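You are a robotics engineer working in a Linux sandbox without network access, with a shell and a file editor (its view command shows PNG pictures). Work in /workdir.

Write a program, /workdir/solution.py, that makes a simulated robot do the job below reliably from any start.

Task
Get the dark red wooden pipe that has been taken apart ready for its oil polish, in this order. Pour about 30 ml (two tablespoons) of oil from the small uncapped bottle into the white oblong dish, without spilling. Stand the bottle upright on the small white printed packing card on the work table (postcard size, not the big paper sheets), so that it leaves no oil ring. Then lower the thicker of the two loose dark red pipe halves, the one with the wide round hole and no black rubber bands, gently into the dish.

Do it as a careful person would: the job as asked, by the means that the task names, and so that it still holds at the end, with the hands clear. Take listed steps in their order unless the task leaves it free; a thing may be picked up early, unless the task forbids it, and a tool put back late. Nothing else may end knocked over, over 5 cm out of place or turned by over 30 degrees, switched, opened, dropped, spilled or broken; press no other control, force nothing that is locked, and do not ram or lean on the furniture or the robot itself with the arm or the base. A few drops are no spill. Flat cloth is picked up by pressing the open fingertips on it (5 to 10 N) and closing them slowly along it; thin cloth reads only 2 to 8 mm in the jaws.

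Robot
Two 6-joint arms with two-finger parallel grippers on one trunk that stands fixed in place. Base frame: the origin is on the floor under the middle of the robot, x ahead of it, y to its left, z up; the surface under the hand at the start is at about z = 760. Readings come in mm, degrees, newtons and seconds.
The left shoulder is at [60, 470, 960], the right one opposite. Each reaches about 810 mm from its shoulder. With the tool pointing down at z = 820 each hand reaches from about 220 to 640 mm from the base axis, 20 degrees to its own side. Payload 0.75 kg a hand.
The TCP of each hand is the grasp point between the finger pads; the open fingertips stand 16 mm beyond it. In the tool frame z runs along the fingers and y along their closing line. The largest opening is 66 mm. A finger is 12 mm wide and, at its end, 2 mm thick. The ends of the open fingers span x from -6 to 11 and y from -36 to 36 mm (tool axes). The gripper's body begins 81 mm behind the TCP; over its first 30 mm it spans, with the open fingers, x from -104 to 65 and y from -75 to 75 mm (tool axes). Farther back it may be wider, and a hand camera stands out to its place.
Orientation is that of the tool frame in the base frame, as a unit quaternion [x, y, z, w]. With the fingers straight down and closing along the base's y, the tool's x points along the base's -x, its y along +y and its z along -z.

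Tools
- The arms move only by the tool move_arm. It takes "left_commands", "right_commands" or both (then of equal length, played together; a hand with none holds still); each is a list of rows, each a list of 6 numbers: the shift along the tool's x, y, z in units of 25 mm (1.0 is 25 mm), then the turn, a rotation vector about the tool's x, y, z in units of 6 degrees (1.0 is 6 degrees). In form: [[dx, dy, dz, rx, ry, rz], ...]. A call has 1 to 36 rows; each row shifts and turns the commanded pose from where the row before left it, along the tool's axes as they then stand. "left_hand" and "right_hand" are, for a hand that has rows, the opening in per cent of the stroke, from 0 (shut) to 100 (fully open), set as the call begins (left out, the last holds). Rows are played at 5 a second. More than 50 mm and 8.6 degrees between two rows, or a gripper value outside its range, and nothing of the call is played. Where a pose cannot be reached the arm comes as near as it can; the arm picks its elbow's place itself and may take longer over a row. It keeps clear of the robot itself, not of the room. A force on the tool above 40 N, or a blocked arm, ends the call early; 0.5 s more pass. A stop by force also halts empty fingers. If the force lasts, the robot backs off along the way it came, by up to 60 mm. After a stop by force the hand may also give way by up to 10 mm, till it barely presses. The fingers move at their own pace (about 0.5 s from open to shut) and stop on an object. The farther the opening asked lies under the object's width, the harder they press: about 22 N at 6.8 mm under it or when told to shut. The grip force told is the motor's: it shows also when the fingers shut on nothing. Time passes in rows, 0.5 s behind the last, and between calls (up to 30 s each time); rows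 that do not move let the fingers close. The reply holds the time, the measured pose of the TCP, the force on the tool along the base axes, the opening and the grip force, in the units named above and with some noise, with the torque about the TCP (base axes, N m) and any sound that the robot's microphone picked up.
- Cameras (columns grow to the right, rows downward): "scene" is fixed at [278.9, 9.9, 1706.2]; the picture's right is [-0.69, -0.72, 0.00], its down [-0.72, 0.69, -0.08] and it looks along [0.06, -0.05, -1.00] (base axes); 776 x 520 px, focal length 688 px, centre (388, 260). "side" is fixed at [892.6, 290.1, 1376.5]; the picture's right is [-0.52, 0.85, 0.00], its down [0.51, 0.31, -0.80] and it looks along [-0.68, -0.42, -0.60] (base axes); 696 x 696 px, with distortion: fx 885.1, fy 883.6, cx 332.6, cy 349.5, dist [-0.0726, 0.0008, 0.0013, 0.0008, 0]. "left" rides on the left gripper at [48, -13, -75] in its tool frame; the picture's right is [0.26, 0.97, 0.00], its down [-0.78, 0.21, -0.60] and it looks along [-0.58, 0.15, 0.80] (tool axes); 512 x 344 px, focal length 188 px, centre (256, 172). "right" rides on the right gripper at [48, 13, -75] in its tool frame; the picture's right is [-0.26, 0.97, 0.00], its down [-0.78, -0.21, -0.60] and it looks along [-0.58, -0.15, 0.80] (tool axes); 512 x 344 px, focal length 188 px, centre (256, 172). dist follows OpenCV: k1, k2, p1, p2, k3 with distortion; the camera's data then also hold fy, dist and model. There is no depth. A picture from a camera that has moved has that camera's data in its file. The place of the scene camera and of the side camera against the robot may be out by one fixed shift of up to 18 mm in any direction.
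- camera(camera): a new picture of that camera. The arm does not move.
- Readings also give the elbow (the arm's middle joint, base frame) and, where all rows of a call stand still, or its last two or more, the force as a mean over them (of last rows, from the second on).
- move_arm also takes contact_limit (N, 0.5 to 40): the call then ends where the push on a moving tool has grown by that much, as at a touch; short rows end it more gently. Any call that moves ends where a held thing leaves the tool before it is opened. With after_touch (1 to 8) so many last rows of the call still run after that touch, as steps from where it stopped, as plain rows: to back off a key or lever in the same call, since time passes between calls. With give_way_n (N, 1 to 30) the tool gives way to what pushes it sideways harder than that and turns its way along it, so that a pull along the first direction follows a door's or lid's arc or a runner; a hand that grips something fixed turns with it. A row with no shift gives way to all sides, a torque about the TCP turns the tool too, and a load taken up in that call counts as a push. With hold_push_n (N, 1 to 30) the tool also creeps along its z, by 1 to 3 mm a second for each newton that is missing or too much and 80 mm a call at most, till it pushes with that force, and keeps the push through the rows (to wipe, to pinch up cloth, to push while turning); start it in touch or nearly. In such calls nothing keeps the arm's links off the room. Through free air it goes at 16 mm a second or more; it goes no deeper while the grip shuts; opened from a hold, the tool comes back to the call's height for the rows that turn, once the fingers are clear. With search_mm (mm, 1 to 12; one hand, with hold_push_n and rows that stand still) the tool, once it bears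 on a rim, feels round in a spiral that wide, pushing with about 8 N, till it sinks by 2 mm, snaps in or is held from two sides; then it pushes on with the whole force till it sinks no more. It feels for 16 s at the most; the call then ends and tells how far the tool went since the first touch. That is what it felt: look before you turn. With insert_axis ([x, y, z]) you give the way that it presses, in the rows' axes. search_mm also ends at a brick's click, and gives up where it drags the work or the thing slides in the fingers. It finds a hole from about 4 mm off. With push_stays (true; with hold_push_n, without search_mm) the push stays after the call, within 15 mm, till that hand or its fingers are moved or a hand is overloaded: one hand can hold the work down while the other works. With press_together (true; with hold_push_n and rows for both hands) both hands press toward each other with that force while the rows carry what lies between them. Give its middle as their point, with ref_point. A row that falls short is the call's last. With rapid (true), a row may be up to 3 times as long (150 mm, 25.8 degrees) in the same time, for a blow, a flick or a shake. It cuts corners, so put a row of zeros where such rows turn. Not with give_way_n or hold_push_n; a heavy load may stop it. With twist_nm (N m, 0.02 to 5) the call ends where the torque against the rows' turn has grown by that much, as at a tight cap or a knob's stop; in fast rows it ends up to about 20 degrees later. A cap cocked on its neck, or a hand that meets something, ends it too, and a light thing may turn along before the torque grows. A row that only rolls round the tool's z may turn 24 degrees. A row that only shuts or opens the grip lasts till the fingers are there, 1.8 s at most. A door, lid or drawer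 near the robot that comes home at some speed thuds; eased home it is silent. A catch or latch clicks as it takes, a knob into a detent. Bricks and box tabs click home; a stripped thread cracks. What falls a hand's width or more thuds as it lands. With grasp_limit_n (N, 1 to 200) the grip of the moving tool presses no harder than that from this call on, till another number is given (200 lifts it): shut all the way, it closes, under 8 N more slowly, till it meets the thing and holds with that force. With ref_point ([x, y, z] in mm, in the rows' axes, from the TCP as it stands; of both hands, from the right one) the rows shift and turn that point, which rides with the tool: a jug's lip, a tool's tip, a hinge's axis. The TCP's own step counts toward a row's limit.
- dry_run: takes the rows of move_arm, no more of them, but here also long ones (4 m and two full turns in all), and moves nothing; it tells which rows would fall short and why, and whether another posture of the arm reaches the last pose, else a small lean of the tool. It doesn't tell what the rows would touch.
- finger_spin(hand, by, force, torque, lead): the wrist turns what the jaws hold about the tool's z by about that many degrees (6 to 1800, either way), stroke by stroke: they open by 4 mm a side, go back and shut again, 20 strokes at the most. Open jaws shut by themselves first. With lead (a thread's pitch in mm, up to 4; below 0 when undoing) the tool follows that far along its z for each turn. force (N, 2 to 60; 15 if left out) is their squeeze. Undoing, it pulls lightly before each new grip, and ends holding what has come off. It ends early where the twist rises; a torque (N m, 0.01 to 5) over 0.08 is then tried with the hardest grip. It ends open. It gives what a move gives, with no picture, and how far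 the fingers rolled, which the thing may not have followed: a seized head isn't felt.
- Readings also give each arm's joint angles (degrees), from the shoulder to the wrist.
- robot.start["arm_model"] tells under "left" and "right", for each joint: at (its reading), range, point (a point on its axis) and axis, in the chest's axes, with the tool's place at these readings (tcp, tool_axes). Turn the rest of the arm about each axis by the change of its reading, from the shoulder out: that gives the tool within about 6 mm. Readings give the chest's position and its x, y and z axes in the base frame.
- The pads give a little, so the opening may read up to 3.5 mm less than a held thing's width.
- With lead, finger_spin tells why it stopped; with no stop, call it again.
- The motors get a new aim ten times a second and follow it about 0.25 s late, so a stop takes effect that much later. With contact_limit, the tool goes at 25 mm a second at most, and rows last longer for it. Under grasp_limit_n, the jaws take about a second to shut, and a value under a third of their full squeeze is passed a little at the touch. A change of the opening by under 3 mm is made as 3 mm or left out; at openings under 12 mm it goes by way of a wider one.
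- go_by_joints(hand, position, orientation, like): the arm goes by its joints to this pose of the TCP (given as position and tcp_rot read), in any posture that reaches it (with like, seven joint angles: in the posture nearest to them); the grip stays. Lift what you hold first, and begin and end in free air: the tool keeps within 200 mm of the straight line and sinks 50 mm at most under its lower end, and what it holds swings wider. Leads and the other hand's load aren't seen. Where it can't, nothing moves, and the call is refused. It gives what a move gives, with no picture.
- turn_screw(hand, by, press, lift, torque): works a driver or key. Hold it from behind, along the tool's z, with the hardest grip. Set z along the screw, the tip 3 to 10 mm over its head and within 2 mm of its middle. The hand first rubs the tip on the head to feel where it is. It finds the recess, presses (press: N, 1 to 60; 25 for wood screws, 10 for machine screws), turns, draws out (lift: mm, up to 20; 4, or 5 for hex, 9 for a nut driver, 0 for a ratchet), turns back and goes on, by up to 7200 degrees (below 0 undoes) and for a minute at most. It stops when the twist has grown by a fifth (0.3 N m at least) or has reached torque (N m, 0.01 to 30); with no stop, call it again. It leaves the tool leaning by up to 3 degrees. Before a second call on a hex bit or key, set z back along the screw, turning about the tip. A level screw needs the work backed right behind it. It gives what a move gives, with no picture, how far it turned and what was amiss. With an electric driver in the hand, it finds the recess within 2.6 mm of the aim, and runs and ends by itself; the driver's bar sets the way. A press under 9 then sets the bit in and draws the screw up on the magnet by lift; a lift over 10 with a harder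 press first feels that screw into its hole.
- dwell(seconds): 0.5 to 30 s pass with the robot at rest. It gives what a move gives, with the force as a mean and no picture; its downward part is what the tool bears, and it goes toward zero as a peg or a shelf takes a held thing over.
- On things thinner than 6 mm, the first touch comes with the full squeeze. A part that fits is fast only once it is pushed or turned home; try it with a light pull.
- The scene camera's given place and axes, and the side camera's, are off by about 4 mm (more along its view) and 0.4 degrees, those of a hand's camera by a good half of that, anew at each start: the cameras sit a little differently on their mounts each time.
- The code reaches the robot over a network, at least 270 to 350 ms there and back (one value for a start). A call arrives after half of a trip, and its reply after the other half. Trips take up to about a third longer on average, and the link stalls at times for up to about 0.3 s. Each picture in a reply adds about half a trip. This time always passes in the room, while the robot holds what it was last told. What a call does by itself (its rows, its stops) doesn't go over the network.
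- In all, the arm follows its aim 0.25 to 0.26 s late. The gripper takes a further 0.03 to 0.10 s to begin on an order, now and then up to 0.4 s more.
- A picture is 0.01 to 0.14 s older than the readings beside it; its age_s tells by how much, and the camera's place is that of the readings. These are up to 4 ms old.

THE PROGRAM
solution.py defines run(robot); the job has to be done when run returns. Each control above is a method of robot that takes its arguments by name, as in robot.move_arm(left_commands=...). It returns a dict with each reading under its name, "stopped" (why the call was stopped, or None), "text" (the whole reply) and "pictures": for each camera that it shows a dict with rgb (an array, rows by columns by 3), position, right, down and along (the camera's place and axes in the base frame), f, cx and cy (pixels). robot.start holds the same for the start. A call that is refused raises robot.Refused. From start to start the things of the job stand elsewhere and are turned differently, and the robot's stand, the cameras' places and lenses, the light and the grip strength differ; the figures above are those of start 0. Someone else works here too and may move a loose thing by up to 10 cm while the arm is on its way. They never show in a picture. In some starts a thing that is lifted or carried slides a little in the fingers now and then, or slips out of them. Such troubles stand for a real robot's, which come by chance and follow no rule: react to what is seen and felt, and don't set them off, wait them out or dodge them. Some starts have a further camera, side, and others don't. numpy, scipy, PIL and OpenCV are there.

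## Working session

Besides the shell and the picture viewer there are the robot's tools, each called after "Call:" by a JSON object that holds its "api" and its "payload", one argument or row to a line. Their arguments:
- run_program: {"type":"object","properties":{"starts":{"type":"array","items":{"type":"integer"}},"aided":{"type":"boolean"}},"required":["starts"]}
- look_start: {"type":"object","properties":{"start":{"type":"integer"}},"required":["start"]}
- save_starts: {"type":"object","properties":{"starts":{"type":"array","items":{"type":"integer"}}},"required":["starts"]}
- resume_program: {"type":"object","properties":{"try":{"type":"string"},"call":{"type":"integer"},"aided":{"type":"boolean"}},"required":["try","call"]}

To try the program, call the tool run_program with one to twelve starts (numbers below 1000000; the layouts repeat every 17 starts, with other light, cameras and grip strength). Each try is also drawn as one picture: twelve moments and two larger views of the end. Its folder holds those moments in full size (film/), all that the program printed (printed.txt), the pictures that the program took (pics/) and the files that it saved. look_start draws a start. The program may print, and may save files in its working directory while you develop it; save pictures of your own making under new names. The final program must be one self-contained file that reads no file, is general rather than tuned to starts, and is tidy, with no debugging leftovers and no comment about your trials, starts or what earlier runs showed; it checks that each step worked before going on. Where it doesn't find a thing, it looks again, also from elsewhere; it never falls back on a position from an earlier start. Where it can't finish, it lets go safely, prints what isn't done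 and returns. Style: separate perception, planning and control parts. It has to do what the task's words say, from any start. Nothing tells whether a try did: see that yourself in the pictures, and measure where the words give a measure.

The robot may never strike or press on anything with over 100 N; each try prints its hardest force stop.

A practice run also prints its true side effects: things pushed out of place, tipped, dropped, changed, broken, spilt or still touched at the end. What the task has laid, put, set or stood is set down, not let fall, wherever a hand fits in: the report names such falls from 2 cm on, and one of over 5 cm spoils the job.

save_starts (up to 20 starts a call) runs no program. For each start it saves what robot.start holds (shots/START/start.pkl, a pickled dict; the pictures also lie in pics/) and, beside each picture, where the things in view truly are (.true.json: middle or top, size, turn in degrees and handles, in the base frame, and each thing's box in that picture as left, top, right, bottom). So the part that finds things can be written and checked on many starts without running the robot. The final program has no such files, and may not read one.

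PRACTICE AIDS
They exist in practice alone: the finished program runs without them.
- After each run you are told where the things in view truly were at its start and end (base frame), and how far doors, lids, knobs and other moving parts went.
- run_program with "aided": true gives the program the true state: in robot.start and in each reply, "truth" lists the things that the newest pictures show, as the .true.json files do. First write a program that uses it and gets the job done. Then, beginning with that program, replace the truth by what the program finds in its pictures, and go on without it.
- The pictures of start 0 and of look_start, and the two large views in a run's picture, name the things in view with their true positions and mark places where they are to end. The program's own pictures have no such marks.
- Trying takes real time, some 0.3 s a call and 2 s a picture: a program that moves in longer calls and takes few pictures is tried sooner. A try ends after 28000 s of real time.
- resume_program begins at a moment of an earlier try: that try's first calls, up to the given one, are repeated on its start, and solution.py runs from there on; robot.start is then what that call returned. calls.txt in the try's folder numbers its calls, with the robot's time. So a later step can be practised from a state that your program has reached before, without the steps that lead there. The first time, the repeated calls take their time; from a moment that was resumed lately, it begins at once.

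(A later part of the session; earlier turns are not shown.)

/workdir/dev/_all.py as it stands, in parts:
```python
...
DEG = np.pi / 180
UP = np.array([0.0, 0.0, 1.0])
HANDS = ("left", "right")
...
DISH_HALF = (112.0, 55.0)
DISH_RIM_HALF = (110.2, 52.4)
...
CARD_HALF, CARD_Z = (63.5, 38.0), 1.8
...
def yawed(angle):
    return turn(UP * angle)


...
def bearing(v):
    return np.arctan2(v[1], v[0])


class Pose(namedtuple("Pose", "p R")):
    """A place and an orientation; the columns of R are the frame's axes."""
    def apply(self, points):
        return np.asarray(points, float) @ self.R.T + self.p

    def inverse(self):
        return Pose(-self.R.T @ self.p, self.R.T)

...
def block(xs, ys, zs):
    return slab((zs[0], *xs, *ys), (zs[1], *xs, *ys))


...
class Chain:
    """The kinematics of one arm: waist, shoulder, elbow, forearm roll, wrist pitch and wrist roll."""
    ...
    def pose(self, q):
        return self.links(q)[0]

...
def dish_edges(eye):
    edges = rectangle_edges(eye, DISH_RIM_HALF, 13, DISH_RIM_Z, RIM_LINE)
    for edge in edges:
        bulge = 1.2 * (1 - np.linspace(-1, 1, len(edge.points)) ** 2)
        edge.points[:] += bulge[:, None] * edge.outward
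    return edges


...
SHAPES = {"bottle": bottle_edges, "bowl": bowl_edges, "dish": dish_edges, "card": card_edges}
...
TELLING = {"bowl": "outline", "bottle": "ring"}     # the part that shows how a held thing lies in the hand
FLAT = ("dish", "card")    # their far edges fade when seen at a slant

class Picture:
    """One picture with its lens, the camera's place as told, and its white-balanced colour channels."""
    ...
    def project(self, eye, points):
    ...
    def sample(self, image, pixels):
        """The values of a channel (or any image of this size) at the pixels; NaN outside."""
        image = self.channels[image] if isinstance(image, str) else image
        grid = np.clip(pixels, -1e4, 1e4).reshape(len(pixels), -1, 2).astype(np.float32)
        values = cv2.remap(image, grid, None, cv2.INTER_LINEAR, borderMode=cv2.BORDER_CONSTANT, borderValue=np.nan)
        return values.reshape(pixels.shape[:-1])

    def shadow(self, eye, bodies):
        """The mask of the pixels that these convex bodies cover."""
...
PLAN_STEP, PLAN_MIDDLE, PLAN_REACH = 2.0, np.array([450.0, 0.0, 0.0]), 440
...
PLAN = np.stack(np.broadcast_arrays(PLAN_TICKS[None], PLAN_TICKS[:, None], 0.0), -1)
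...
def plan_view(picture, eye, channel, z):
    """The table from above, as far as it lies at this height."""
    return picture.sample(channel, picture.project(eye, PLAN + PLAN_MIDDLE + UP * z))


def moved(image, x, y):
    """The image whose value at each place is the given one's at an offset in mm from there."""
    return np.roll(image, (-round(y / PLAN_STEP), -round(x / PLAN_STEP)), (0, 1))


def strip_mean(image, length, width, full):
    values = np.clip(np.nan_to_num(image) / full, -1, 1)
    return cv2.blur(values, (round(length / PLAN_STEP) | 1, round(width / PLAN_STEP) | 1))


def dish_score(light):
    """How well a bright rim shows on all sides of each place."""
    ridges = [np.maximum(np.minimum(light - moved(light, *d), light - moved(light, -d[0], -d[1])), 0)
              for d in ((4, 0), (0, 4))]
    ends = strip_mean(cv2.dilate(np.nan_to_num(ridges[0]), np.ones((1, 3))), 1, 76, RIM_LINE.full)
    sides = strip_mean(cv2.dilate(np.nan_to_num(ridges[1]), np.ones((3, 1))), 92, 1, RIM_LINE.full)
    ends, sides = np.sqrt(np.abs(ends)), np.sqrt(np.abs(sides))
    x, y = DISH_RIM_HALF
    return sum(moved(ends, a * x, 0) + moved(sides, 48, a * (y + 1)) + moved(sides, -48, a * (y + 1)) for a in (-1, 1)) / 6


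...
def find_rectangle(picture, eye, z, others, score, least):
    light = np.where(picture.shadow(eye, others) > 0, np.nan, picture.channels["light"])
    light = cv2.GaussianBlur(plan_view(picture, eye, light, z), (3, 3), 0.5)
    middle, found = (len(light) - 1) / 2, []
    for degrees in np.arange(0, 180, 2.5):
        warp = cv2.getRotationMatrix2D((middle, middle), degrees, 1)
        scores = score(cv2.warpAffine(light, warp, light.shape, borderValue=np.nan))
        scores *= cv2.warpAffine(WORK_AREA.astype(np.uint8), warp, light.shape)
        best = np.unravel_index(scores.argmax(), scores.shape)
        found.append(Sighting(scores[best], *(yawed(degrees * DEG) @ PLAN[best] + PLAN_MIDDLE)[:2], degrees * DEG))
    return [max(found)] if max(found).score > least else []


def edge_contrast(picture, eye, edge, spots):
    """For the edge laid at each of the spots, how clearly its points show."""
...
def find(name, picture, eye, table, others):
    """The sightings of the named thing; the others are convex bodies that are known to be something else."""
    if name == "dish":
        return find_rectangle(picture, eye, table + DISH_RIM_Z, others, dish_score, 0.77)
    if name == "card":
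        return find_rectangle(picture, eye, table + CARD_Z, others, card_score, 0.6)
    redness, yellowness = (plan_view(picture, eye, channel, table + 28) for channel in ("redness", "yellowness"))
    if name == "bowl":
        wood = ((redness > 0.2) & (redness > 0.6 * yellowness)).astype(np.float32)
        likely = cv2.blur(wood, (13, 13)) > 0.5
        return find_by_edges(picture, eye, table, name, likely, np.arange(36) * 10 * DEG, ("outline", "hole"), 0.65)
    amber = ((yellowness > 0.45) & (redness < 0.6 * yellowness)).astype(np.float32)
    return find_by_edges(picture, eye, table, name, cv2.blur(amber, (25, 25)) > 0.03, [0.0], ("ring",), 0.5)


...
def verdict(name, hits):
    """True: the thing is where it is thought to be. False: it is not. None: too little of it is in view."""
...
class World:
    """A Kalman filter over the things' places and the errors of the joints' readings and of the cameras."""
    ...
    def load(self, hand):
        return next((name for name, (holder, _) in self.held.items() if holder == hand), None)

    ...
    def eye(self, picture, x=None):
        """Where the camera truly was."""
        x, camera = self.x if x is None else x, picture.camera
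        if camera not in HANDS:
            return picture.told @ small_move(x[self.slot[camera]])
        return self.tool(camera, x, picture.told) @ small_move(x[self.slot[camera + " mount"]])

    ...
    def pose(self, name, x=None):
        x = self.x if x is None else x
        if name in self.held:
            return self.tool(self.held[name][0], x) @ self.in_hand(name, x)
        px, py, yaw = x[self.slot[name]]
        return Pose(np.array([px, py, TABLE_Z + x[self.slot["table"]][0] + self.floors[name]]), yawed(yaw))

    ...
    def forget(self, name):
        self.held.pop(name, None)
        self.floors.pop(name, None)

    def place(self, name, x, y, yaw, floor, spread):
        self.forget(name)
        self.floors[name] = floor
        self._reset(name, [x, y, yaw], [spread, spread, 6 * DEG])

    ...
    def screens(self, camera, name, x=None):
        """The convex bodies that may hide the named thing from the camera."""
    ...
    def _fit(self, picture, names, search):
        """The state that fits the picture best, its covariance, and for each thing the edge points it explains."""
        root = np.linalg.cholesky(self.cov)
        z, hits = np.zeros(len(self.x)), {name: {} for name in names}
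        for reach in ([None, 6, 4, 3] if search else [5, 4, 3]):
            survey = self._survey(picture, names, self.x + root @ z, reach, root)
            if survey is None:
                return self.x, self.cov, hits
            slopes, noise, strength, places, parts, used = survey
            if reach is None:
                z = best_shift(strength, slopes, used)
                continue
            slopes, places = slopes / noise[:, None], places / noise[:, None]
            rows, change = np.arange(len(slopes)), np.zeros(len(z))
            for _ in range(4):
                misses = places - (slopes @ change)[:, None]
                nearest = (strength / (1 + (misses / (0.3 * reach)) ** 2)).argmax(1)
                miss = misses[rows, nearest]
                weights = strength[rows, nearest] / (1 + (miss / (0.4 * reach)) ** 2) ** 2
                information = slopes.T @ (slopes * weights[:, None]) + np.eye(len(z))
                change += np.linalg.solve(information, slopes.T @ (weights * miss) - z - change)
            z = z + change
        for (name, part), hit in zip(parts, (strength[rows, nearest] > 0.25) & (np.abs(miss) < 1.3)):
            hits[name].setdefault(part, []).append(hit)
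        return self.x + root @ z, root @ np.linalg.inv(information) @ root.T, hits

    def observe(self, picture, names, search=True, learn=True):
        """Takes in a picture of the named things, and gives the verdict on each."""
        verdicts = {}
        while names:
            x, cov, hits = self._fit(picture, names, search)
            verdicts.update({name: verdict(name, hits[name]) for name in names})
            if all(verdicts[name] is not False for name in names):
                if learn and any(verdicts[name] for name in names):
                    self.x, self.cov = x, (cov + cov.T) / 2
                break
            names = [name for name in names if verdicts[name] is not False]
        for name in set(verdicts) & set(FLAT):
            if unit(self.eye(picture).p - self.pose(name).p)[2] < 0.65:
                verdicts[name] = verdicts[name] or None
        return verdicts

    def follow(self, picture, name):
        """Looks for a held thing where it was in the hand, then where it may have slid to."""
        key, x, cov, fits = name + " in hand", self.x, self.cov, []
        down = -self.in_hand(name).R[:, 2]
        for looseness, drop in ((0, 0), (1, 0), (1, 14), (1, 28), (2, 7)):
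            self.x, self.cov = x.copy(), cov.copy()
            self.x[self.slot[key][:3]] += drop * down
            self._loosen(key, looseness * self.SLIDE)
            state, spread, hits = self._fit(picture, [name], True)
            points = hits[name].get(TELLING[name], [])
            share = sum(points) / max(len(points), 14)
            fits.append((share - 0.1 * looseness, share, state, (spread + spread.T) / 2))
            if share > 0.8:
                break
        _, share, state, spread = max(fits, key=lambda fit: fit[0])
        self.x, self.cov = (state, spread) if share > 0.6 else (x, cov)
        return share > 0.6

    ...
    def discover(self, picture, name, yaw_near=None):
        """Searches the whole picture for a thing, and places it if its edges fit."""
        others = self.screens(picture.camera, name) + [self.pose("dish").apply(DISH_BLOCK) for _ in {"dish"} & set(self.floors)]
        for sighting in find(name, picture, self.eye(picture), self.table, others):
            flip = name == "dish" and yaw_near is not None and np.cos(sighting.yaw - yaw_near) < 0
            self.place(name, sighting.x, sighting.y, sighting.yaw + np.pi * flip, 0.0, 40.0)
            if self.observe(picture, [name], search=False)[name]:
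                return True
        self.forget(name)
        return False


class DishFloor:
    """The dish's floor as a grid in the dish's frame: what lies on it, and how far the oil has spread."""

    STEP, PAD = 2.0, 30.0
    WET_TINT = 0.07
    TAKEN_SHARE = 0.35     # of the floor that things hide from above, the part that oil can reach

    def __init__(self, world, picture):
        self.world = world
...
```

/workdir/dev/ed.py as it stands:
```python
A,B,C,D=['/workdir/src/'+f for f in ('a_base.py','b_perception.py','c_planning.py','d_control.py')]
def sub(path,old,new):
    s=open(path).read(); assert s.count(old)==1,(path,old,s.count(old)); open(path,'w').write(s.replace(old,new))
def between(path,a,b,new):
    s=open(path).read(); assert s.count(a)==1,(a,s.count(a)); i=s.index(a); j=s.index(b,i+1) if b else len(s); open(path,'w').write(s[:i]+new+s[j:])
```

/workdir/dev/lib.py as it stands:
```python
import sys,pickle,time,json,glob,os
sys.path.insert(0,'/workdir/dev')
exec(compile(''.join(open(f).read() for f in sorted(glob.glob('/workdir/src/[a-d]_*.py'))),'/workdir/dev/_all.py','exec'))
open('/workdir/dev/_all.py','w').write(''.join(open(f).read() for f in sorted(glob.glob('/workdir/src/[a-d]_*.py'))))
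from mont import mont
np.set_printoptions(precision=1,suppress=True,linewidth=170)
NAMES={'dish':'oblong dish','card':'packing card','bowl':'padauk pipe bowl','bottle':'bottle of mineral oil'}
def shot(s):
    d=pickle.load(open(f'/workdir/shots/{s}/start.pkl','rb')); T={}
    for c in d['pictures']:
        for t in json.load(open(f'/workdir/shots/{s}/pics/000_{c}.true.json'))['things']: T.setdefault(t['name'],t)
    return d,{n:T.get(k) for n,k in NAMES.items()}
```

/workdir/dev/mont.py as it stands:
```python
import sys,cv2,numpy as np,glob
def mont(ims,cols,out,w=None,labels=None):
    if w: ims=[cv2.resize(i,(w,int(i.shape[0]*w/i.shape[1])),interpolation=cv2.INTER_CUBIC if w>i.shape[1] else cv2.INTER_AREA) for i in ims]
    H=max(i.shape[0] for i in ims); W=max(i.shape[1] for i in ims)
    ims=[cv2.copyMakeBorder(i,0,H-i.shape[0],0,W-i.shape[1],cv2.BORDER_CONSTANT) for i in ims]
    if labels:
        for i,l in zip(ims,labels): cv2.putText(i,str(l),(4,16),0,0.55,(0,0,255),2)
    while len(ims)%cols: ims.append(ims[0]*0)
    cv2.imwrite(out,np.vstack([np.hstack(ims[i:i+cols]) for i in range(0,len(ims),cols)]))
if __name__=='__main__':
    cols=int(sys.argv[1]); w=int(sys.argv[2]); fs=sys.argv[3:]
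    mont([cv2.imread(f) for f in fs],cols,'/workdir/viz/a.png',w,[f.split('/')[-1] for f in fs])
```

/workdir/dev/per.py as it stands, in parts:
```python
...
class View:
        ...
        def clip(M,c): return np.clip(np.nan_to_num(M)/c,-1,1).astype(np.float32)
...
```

View /workdir/viz/a.png

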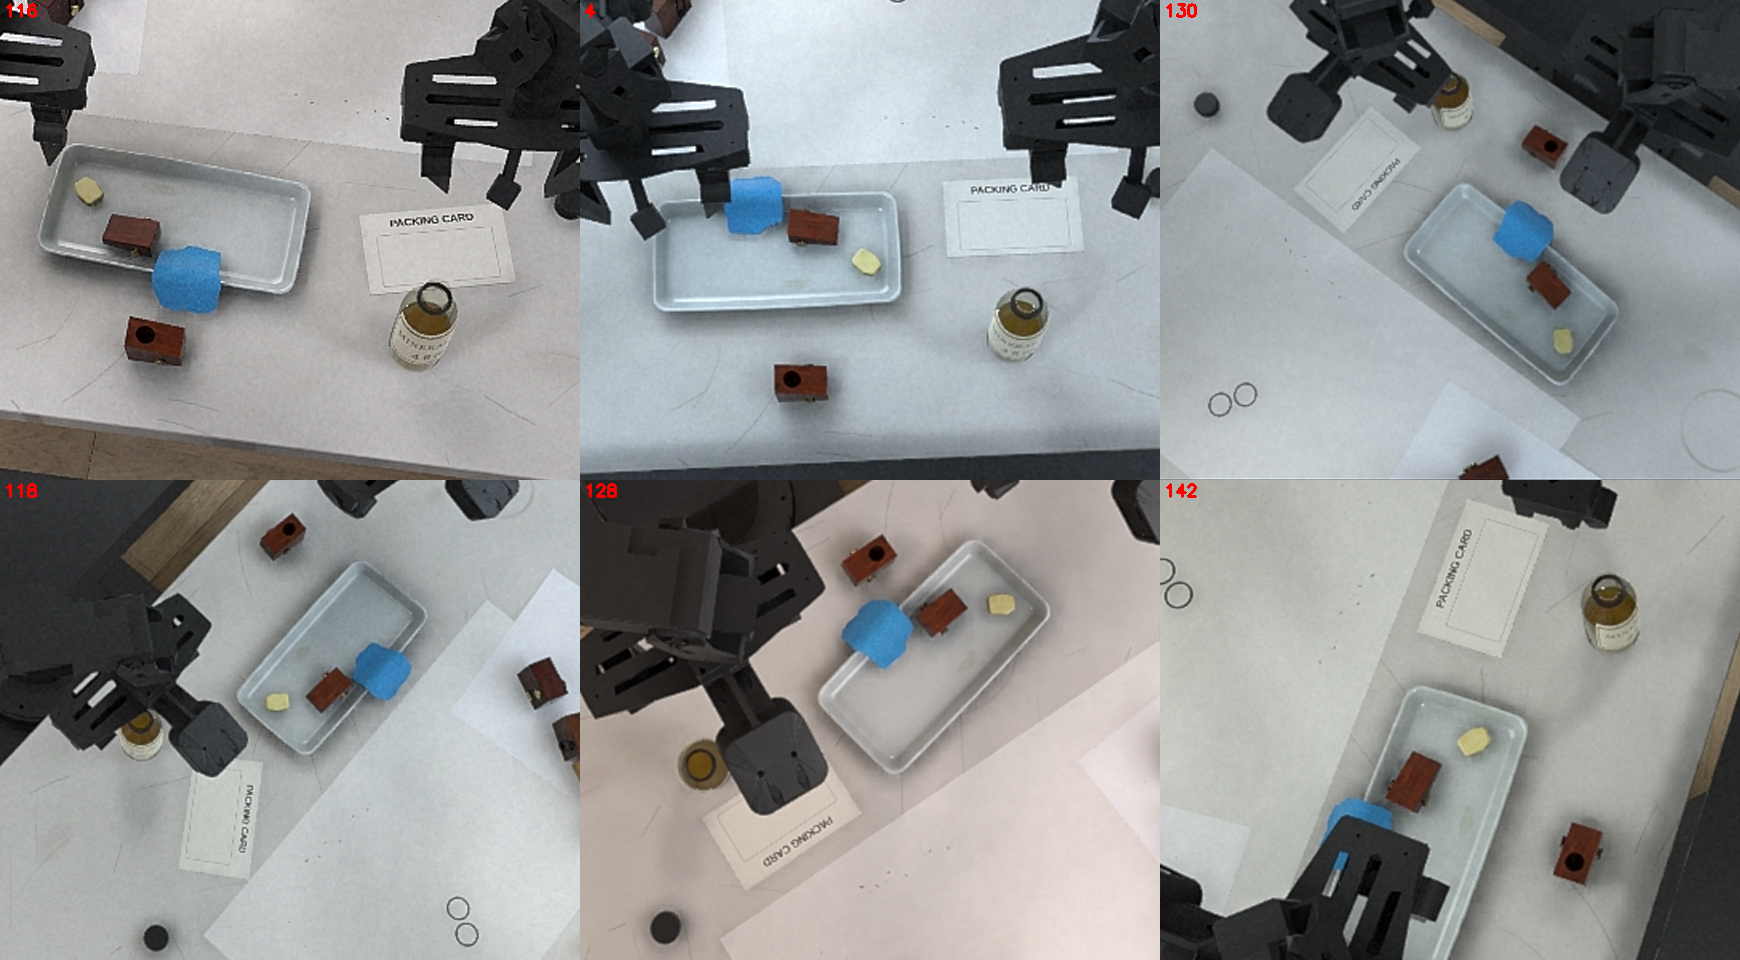

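```bash
cd /workdir/dev; cat > t22.py <<'E'
from lib import *
ims={}
for s in map(int,sys.argv[1:]):
    d,T=shot(s); w=World(d,{h:Chain(d,h) for h in HANDS}); p=Picture('scene',d['pictures']['scene'])
    c=find_rectangle(p,w.eye(p),776.,w.screens('scene','dish'),dish_score,0)[0]; w.place('dish',c.x,c.y,T['dish']['yaw']*DEG,0.,40.); x,cov,hits=w._fit(p,['dish'],True)
    g=np.stack(np.broadcast_arrays(np.arange(-140,140,.5)[None],np.arange(-80,80,.5)[:,None],16.),-1)
    L=p.sample('light',p.project(w.eye(p,x),w.pose('dish',x).apply(g))); im=cv2.cvtColor(np.clip((L-np.nanmedian(L))*350+150,0,255).astype(np.uint8),8)
    for e in dish_edges(UP):
        for q in e.points[::3]: cv2.circle(im,(int((q[0]+140)*2),int((q[1]+80)*2)),1,(0,0,255),-1)
    ims[f'{s} '+' '.join(f'{np.mean(v):.1f}' for v in hits['dish'].values())]=im
mont(list(ims.values()),3,'/workdir/viz/a.png',None,list(ims))
E
python3 t22.py 116 118 29 12 150 137
```

```text
(no output)
```

View /workdir/viz/a.png

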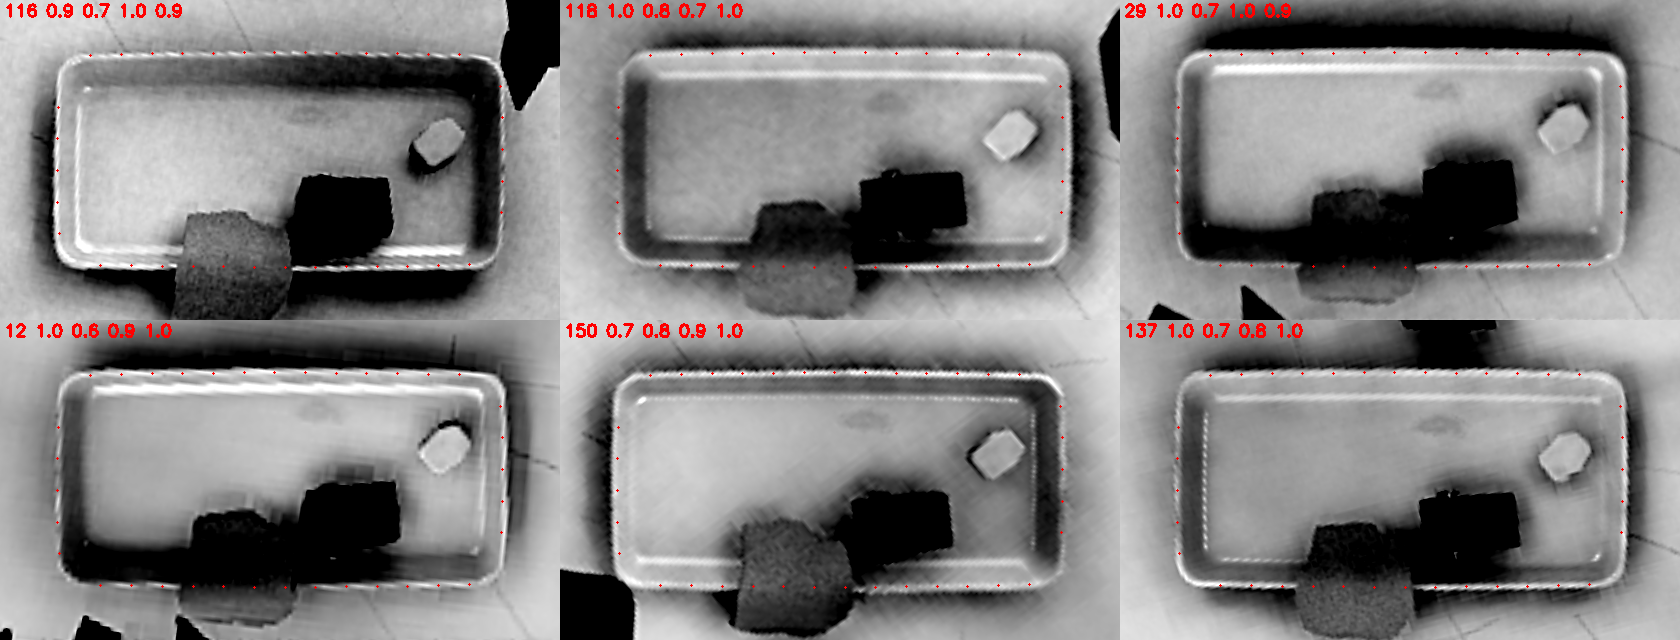

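```bash
cd /workdir/dev; cat > t20.py <<'E'
from lib import *
def dish_new(light):
    ridges = []
    for d, spread in (((4, 0), (1, 5)), ((0, 4), (3, 1))):
        a, b = (np.nan_to_num(light - moved(light, way * d[0], way * d[1])) for way in (-1, 1))
        ridge = np.maximum(np.minimum(a, b), 0) + 0.15 * (a + b) * (np.minimum(a, b) > 0)
        ridges.append(cv2.dilate(cv2.blur(np.minimum(ridge, 0.06), (1 + 2 * d[1], 1 + 2 * d[0])), np.ones(spread)))
    ends, sides = strip_mean(ridges[0], 1, 64, 0.04), strip_mean(ridges[1], 80, 1, 0.04)
    x, y = DISH_RIM_HALF
    return sum(moved(ends, a * x, 0) + moved(sides, 48, a * (y + 1)) + moved(sides, -48, a * (y + 1)) for a in (-1, 1)) / 6
def share(w,p,n,c):
    w.place(n,c.x,c.y,c.yaw,0.,40.); hits=w._fit(p,[n],False)[2][n]; w.forget(n)
    return sum(map(sum,hits.values()))/max(sum(map(len,hits.values())),0.6*sum(len(e.points) for e in SHAPES[n](UP)))
def test(p,w,T,n,z,score,half):
    eye=w.eye(p); others=w.screens(p.camera,n); c=find_rectangle(p,eye,z,others,score,-9)[0]; t=T[n]
    pose=Pose(np.array([*t['centre'][:2],760.]),yawed(t['yaw']*DEG))
    hid=p.sample(p.shadow(eye,others),p.project(eye,pose.apply(np.vstack([e.points for e in SHAPES[n](UP)])))); hid=np.nan_to_num(hid,nan=1).mean()
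    o=find_rectangle(p,eye,z,others+[pose.apply(block((-half[0]-20,half[0]+20),(-half[1]-20,half[1]+20),(0,1)))],score,-9)[0]
    return c.score,np.hypot(c.x-t['centre'][0],c.y-t['centre'][1]),(c.yaw/DEG-t['yaw']+90)%180-90,o.score,hid,share(w,p,n,c),share(w,p,n,o)
if __name__=='__main__':
  S=sorted(map(int,os.listdir('/workdir/shots')))[int(sys.argv[1])::2]; R={}
  for s in S:
    d,T=shot(s); w=World(d,{h:Chain(d,h) for h in HANDS}); p=Picture('scene',d['pictures']['scene'])
    w.discover(p,'bottle')
    R[s]=[test(p,w,T,'dish',776.,dish_new,DISH_HALF),test(p,w,T,'card',762.,card_score,CARD_HALF)]
  pickle.dump(R,open(f'/tmp/r{sys.argv[1]}.pkl','wb'))
E
(python3 t20.py 0 & python3 t20.py 1; wait); cat > /tmp/rep.py <<'E'
import pickle,numpy as np
R={**pickle.load(open('/tmp/r0.pkl','rb')),**pickle.load(open('/tmp/r1.pkl','rb'))}; S=np.array(sorted(R)); A=np.array([R[s] for s in S])
f=lambda S,a,I,*c:' '.join(f'{S[i]}:'+'/'.join(f'{a[i,k]:.2f}' for k in c) for i in I)
for k in range(A.shape[1]):
    a=A[:,k]; free=a[:,4]<.12; ok=(a[:,1]<32)&(abs(a[:,2])<6); b=a[free]
    print(k,'free',free.sum(),'wrong',S[free&~ok],'median %.2f'%np.median(b[:,0]),'\n lowest',f(S[free],b,np.argsort(b[:,0])[:6],0,5),'\n lowest share',f(S[free],b,np.argsort(b[:,5])[:6],0,5),
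      '\n false',f(S,a,np.argsort(-a[:,3])[:6],3,6),'\n false share',f(S,a,np.argsort(-a[:,6])[:6],3,6),'\n hidden ok',f(S,a,np.flatnonzero(~free&ok)[:9],4,0,5),'\n hidden wrong',f(S,a,[i for i in np.argsort(-a[:,5]) if not ok[i]][:6],4,0,5,1))
E
python3 /tmp/rep.py
```

```text
0 free 39 wrong [] median 0.91 
 lowest 29:0.70/0.61 116:0.70/0.86 118:0.78/0.85 120:0.79/0.86 144:0.79/0.89 12:0.82/0.85 
 lowest share 29:0.70/0.61 12:0.82/0.85 118:0.78/0.85 1:0.83/0.86 116:0.70/0.86 120:0.79/0.86 
 false 7:0.56/0.62 115:0.48/0.41 119:0.46/0.71 123:0.45/0.37 105:0.44/0.65 109:0.44/0.52 
 false share 154:0.38/0.85 103:0.33/0.78 3:0.42/0.74 119:0.46/0.71 0:0.40/0.69 105:0.44/0.65 
 hidden ok 0:0.14/0.75/0.86 4:0.18/0.72/0.91 5:0.38/0.62/1.00 6:0.23/0.69/0.87 9:0.20/0.68/0.86 11:0.23/0.70/0.94 14:0.32/0.60/0.88 15:0.33/0.64/0.75 16:0.22/0.65/0.88 
 hidden wrong 123:0.53/0.45/0.37/364.68
1 free 41 wrong [] median 0.91 
 lowest 130:0.57/1.00 142:0.62/1.00 106:0.65/1.00 15:0.73/1.00 102:0.81/1.00 136:0.82/1.00 
 lowest share 156:0.86/0.99 1:0.93/1.00 3:0.91/1.00 2:0.90/1.00 6:0.98/1.00 7:0.91/1.00 
 false 128:0.71/0.72 119:0.62/0.69 113:0.58/0.69 134:0.58/0.67 133:0.57/0.71 114:0.56/0.49 
 false share 146:0.55/0.77 150:0.54/0.74 145:0.39/0.74 130:0.50/0.73 117:0.56/0.73 29:0.37/0.72 
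 hidden ok 0:0.28/0.68/1.00 10:0.21/0.78/1.00 11:0.26/0.73/1.00 104:0.17/0.75/1.00 108:0.17/0.58/0.98 109:0.15/0.84/1.00 110:0.21/0.61/1.00 111:0.29/0.62/1.00 118:0.22/0.58/0.98 
 hidden wrong 128:0.36/0.71/0.72/166.85 115:0.39/0.47/0.71/52.43 147:0.54/0.43/0.71/65.92 113:0.31/0.58/0.69/159.04 125:0.88/0.54/0.58/71.20 9:0.28/0.52/0.56/214.46
```

```bash
cd /workdir/dev; cat > e5.py <<'E'
from ed import *
between(B,"    ridges = [np.maximum(np.minimum(light - moved","    x, y = DISH_RIM_HALF\n    return sum",'''    def ridge(dx, dy, leeway):
        a, b = (np.nan_to_num(light - moved(light, way * dx, way * dy)) for way in (-1, 1))
        height = np.clip(np.minimum(a, b) + 0.15 * (a + b), 0, 0.06) * (np.minimum(a, b) > 0)
        return cv2.dilate(cv2.blur(height, (1 + 2 * dy, 1 + 2 * dx)), np.ones(leeway))

    ends, sides = strip_mean(ridge(4, 0, (1, 5)), 1, 64, 0.04), strip_mean(ridge(0, 4, (3, 1)), 80, 1, 0.04)
''')
sub(B,"    return [max(found)] if max(found).score > least else []\n\n\ndef edge_contrast","    return [sighting for sighting in sorted(found, reverse=True) if sighting.score > least]\n\n\ndef edge_contrast")
sub(B,"dish_score, 0.77)","dish_score, 0.58)")
sub(B,"card_score, 0.6)","card_score, 0.48)")
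sub(B,'''FLAT = ("dish", "card") ''','''CONVINCING = {"bottle": 0.4, "bowl": 0.5, "dish": 0.72, "card": 0.88}     # share of a newly found thing's edges
FLAT = ("dish", "card") ''')
between(B,"        for sighting in find(name, picture, self.eye(picture), self.table, others):","class DishFloor",'''        fits = []
        for sighting in find(name, picture, self.eye(picture), self.table, others)[:6]:
            flip = name == "dish" and yaw_near is not None and np.cos(sighting.yaw - yaw_near) < 0
            self.place(name, sighting.x, sighting.y, sighting.yaw + np.pi * flip, 0.0, 40.0)
            x, cov, hits = self._fit(picture, [name], False)
            share = verdict(name, hits[name]) and np.mean(np.concatenate(list(hits[name].values())))
            if share and share > CONVINCING[name]:
                fits.append((sighting.score + share, x, cov))
        if fits:
            _, self.x, self.cov = max(fits, key=lambda fit: fit[0])
        else:
            self.forget(name)
        return bool(fits)


''')
sub(B,"        return self.x + root @ z, root @ np.linalg.inv(information) @ root.T, hits","        cov = root @ np.linalg.inv(information) @ root.T\n        return self.x + root @ z, (cov + cov.T) / 2, hits")
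sub(B,"self.x, self.cov = x, (cov + cov.T) / 2","self.x, self.cov = x, cov")
sub(B,"share, state, (spread + spread.T) / 2))","share, state, spread))")
sub(B,"def observe(self, picture, names, search=True, learn=True):","def observe(self, picture, names, learn=True):")
sub(B,"self._fit(picture, names, search)\n            verdicts","self._fit(picture, names, True)\n            verdicts")
E
python3 e5.py; cat > t23.py <<'E'
from lib import *
import lib
S=sorted(map(int,os.listdir('/workdir/shots')))[int(sys.argv[1])::2]; of=lib.find; last=[]
def ff(*a): r=of(*a); last[:]=r; return r
lib.find=ff; R={}
for s in S:
    d,T=shot(s); w=World(d,{h:Chain(d,h) for h in HANDS}); p=Picture('scene',d['pictures']['scene']); R[s]=[]
    for n in SHAPES:
        t=T[n]; pose=Pose(np.array([*t['centre'][:2],760.]),yawed(t['yaw']*DEG)); eye=w.eye(p)
        hid=p.sample(p.shadow(eye,w.screens('scene',n)),p.project(eye,pose.apply(np.vstack([e.points for e in SHAPES[n](pose.inverse().apply(eye.p))])))); hid=np.nan_to_num(hid,nan=1).mean()
        r=w.discover(p,n); per=360 if n=='bowl' else 180
        e=np.linalg.norm((w.pose(n).p-pose.p)[:2]) if r else -1; a=((bearing(w.pose(n).R[:,0])/DEG-t['yaw']+per/2)%per-per/2)*(n!='bottle') if r else 0
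        R[s].append((hid,r,e,a,last[0].score if last else 0,last[1].score if len(last)>1 else 0))
pickle.dump(R,open(f'/tmp/r{sys.argv[1]}.pkl','wb'))
E
(python3 t23.py 0 & python3 t23.py 1; wait); cat > /tmp/rep.py <<'E'
import pickle,numpy as np
R={**pickle.load(open('/tmp/r0.pkl','rb')),**pickle.load(open('/tmp/r1.pkl','rb'))}; S=np.array(sorted(R)); A=np.array([R[s] for s in S])
f=lambda a,I,*c:' '.join(f'{S[i]}:'+'/'.join(f'{a[i,k]:.2f}' for k in c) for i in I)
for k,n in enumerate(('bottle','bowl','dish','card')):
    a=A[:,k]; free=a[:,0]<.12
    print(n,'free',free.sum(),'found',a[:,1].sum(),'\n missed',f(a,np.flatnonzero(free&(a[:,1]==0)),0,4),'\n wrong',f(a,np.flatnonzero((a[:,2]>30)|(abs(a[:,3])>4)),0,2,3,4),'\n low',f(a,[i for i in np.argsort(a[:,4]) if free[i]][:6],4),'\n second',f(a,np.argsort(-a[:,5])[:4],4,5) if k<2 else '')
E
python3 /tmp/rep.py
```

```text
bottle free 54 found 59.0 
 missed  
 wrong  
 low 142:0.78 13:0.78 127:0.80 9:0.81 112:0.81 8:0.81 
 second 0:0.55/0.00 1:0.98/0.00 2:0.95/0.00 3:0.98/0.00
bowl free 63 found 75.0 
 missed  
 wrong  
 low 100:0.91 151:0.91 14:0.92 109:0.92 149:0.93 132:0.94 
 second 0:1.00/0.00 1:0.98/0.00 2:0.97/0.00 3:0.95/0.00
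dish free 39 found 64.0 
 missed 29:0.06/0.69 
 wrong  
 low 29:0.69 116:0.71 118:0.77 120:0.77 150:0.79 144:0.80 
 second 
card free 42 found 62.0 
 missed  
 wrong  
 low 106:0.55 130:0.60 142:0.71 15:0.73 13:0.75 156:0.77 
 second 
```

```bash
cd /workdir/dev; cat > t24.py <<'E'
from replay import *
d,T=shot(29); w=World(d,{h:Chain(d,h) for h in HANDS}); p=Picture('scene',d['pictures']['scene']); print(T['dish']['centre'],T['dish']['yaw'],p.told.p,p.focal)
for c in find_rectangle(p,w.eye(p),776.,w.screens('scene','dish'),dish_score,0)[:6]:
    for search in (False,True):
        w.place('dish',c.x,c.y,c.yaw,0.,40.); x,cov,hits=w._fit(p,['dish'],search)
        print(np.array(c)*[100,1,1,1/DEG],search,x[w.slot['dish']]*[1,1,1/DEG],x[w.slot['scene']][:3],[round(np.mean(v),2) for v in hits['dish'].values()])
light=cv2.GaussianBlur(plan_view(p,w.eye(p),'light',776.),(3,3),.5)
print((light[225:235,158:168].mean(0)*100).round(),(light[225:235,211:221].mean(0)*100).round(),PLAN[0,158]+PLAN_MIDDLE,PLAN[0,211]+PLAN_MIDDLE)
E
python3 t24.py
```

```text
[385.0, 60.0, 768.0] -90.0 [ -22.8   69.5 1674.7] [714.3 714.3]
[ 69.8 388.6  60.7  87.5] False [389.6  59.7  87.2] [-0.   0.8  1.9] [np.float64(0.85), np.float64(0.58), np.float64(0.73), np.float64(0.48)]
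[ 69.8 388.6  60.7  87.5] True [385.8  60.2  89.8] [-0.1  1.6  5.2] [np.float64(1.0), np.float64(0.95), np.float64(1.0), np.float64(0.69)]
[ 69.4 394.   60.   90. ] False [389.   60.6  89.7] [-0.1  1.1  4.2] [np.float64(1.0), np.float64(0.97), np.float64(1.0), np.float64(0.03)]
[ 69.4 394.   60.   90. ] True [386.3  60.1  89.8] [-0.2  1.4  5.3] [np.float64(1.0), np.float64(0.97), np.float64(1.0), np.float64(0.68)]
[ 68.5 389.3  63.5  85. ] False [389.5  59.9  87.2] [-0.2  0.8  2. ] [np.float64(0.85), np.float64(0.58), np.float64(0.73), np.float64(0.48)]
[ 68.5 389.3  63.5  85. ] True [385.9  60.4  89.8] [-0.3  1.6  5.2] [np.float64(1.0), np.float64(0.95), np.float64(1.0), np.float64(0.69)]
[ 59.6 393.1  65.6  92.5] False [388.9  61.1  89.8] [-0.4  1.3  4.2] [np.float64(1.0), np.float64(0.97), np.float64(1.0), np.float64(0.03)]
[ 59.6 393.1  65.6  92.5] True [386.3  60.6  89.9] [-0.4  1.5  5.3] [np.float64(1.0), np.float64(0.97), np.float64(1.0), np.float64(0.69)]
[ 57.6 391.6  62.2  82.5] False [389.7  59.7  87.1] [-0.2  0.6  2. ] [np.float64(0.85), np.float64(0.61), np.float64(0.73), np.float64(0.48)]
[ 57.6 391.6  62.2  82.5] True [386.1  60.3  89.8] [-0.2  1.5  5.2] [np.float64(1.0), np.float64(0.97), np.float64(1.0), np.float64(0.69)]
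[ 53.1 380.5  60.2  95. ] False [385.4  60.2  89.9] [0.1 2.  5. ] [np.float64(1.0), np.float64(0.95), np.float64(1.0), np.float64(0.7)]
[ 53.1 380.5  60.2  95. ] True [385.4  60.2  89.9] [0.1 2.  5. ] [np.float64(1.0), np.float64(0.95), np.float64(1.0), np.float64(0.7)]
[437. 466. 507. 515. 514. 516. 521. 516. 513. 513.] [471. 476. 496. 510. 502. 501. 502. 505. 507. 508.] [ 326. -440.    0.] [ 432. -440.    0.]
```

```bash
cd /workdir/dev; cat > e6.py <<'E'
from ed import *
sub(B,"self.table, others)[:6]:","self.table, others)[:3]:")
sub(B,"x, cov, hits = self._fit(picture, [name], False)","x, cov, hits = self._fit(picture, [name], name in FLAT)")
E
python3 e6.py; (python3 t23.py 0 & python3 t23.py 1; wait); python3 /tmp/rep.py | grep -v "low\|second"
```

```text
bottle free 54 found 59.0 
 missed  
 wrong  
bowl free 63 found 75.0 
 missed  
 wrong  
dish free 39 found 65.0 
 missed  
 wrong  
card free 42 found 62.0 
 missed  
 wrong  
```

```bash
cd /workdir; grep "^follow: #\|^grip" runs/011_start22/dbg.txt | cut -c1-120 | head -16; for d in runs/011* runs/012*; do echo -n "$(basename $d): X=$(grep -c '[a-z]X' $d/dbg.txt) lost=$(grep -c '^follow: #.*False' $d/dbg.txt) "; grep "^oil" $d/dbg.txt | sed -n 5p | cut -c1-22 | tr '\n' ' '; grep "^grip.* 0 w" $d/dbg.txt | cut -d' ' -f4 | tr '\n' ' '; grep "^follow: #.*bowl" $d/dbg.txt | tail -1 | cut -d' ' -f5- ; done; grep -h '[a-z]X' runs/011*/dbg.txt runs/012*/dbg.txt | cut -c1-110
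```

```text
grip: right 0 w=44.2 g=33.1
follow: #28 bottle True slide=[-0.  -0.2  0.3] [ 0.1 -0.3 -0.6]
follow: #30 bottle True slide=[17.5  0.6 13.7] [-0.3 -3.3  0.5]
follow: #32 bottle True slide=[17.6  0.8 13.7] [-0.3 -3.3  0.6]
follow: #34 bottle True slide=[17.5  0.7 13.8] [-0.3 -3.2  0.7]
grip: right 66.0 w=65.8 g=0.0
grip: right 0 w=44.5 g=32.7
follow: #54 bottle True slide=[-0.3  0.2  0.3] [ 0.1 -0.4 -0.6]
follow: #56 bottle True slide=[-0.3  0.2  0.4] [ 0.1 -0.4 -0.5]
follow: #62 bottle True slide=[-0.3  0.2  0.3] [ 0.1 -0.4 -0.5]
follow: #66 bottle True slide=[-0.2  0.1  0.2] [ 0.1 -0.6 -0.6]
follow: #125 bottle True slide=[-0.3  0.1  0.2] [ 0.1 -0.5 -0.5]
follow: #131 bottle True slide=[-0.2  0.   0.1] [ 0.1 -0.6 -0.5]
follow: #133 bottle True slide=[ 0.5 -0.3 -0.4] [-0.3 -1.3 -0.1]
follow: #135 bottle True slide=[ 0.4 -0.2 -0.4] [-0.3 -1.3 -0.1]
grip: right 66.0 w=65.8 g=0.0
011_start17: X=1 lost=0 oil: [0. 0.] tint=[-1. w=43.7 w=25.4 slide=[-0.6 -0.2  0. ] [ 0.1  3.2 -0.7]
011_start18: X=0 lost=0 oil: [0. 0.] tint=[-0. w=42.9 w=25.3 slide=[-0.6 -1.1  0.3] [-0.3 -0.1  0.6]
011_start21: X=0 lost=0 oil: [0. 0.] tint=[-1. w=43.4 w=25.3 slide=[-4.2 -1.9  2.2] [-0.1  8.5 -0.1]
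011_start22: X=0 lost=0 oil: [0. 0.] tint=[-1. w=44.2 w=44.5 w=25.2 slide=[-3.4 -0.4  0.4] [ 0.2  0.5 -0.1]
011_start26: X=0 lost=0 oil: [0. 0.] tint=[-0. w=42.8 w=25.3 slide=[-1.5 -1.4  0.8] [ 0.2  0.5 -0.3]
011_start33: X=1 lost=0 oil: [0. 0.] tint=[-1. w=43.6 w=25.2 slide=[-0.8 -1.   0.1] [ 0.   4.8 -0.4]
012_start19: X=2 lost=0 oil: [0. 0.] tint=[-1. w=43.7 w=25.5 slide=[-0.5  2.   0.3] [-0.7 -8.3 -1.8]
012_start20: X=0 lost=0 oil: [0. 0.] tint=[-0. w=43.5 w=25.2 slide=[ 2.7 -1.5  0.7] [-0.3  0.5 -0.5]
012_start23: X=0 lost=1 oil: [0.  0.6] tint=[- w=43.9 w=25.5 slide=[-0.1  0.7 -0.1] [-0.9  0.1 -0.6]
012_start24: X=0 lost=0 oil: [0. 0.] tint=[-1. w=43.9 w=25.5 slide=[-0.3  1.2 -3.2] [-0.9 -8.2  0.6]
012_start29: X=0 lost=0 012_start39: X=0 lost=0 oil: [0. 0.] tint=[-0. w=44.2 w=25.6 slide=[-1.7  1.5 -0.5] [-0.7  0.1 -1. ]
observe: #139 left dish. card+[ 475.  -129.7] bottleX off=[-1.4 -0.2  0.3  2.   1.6 -0.1] z=760.2
observe: #16 right bottle+[ 338.2 -106.2] bowlX dish+[437.3 109.4] card+[ 458.2 -109.1] off=[-0.5  0.2  0.   0
observe: #154 left dish. card. bottleX off=[ 0.4  0.7 -1.5 -2.1  1.2  2. ] z=760.4
observe: #156 left dish. card. bottleX off=[ 0.4  0.7 -1.4 -2.1  1.3  2. ] z=760.4
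```

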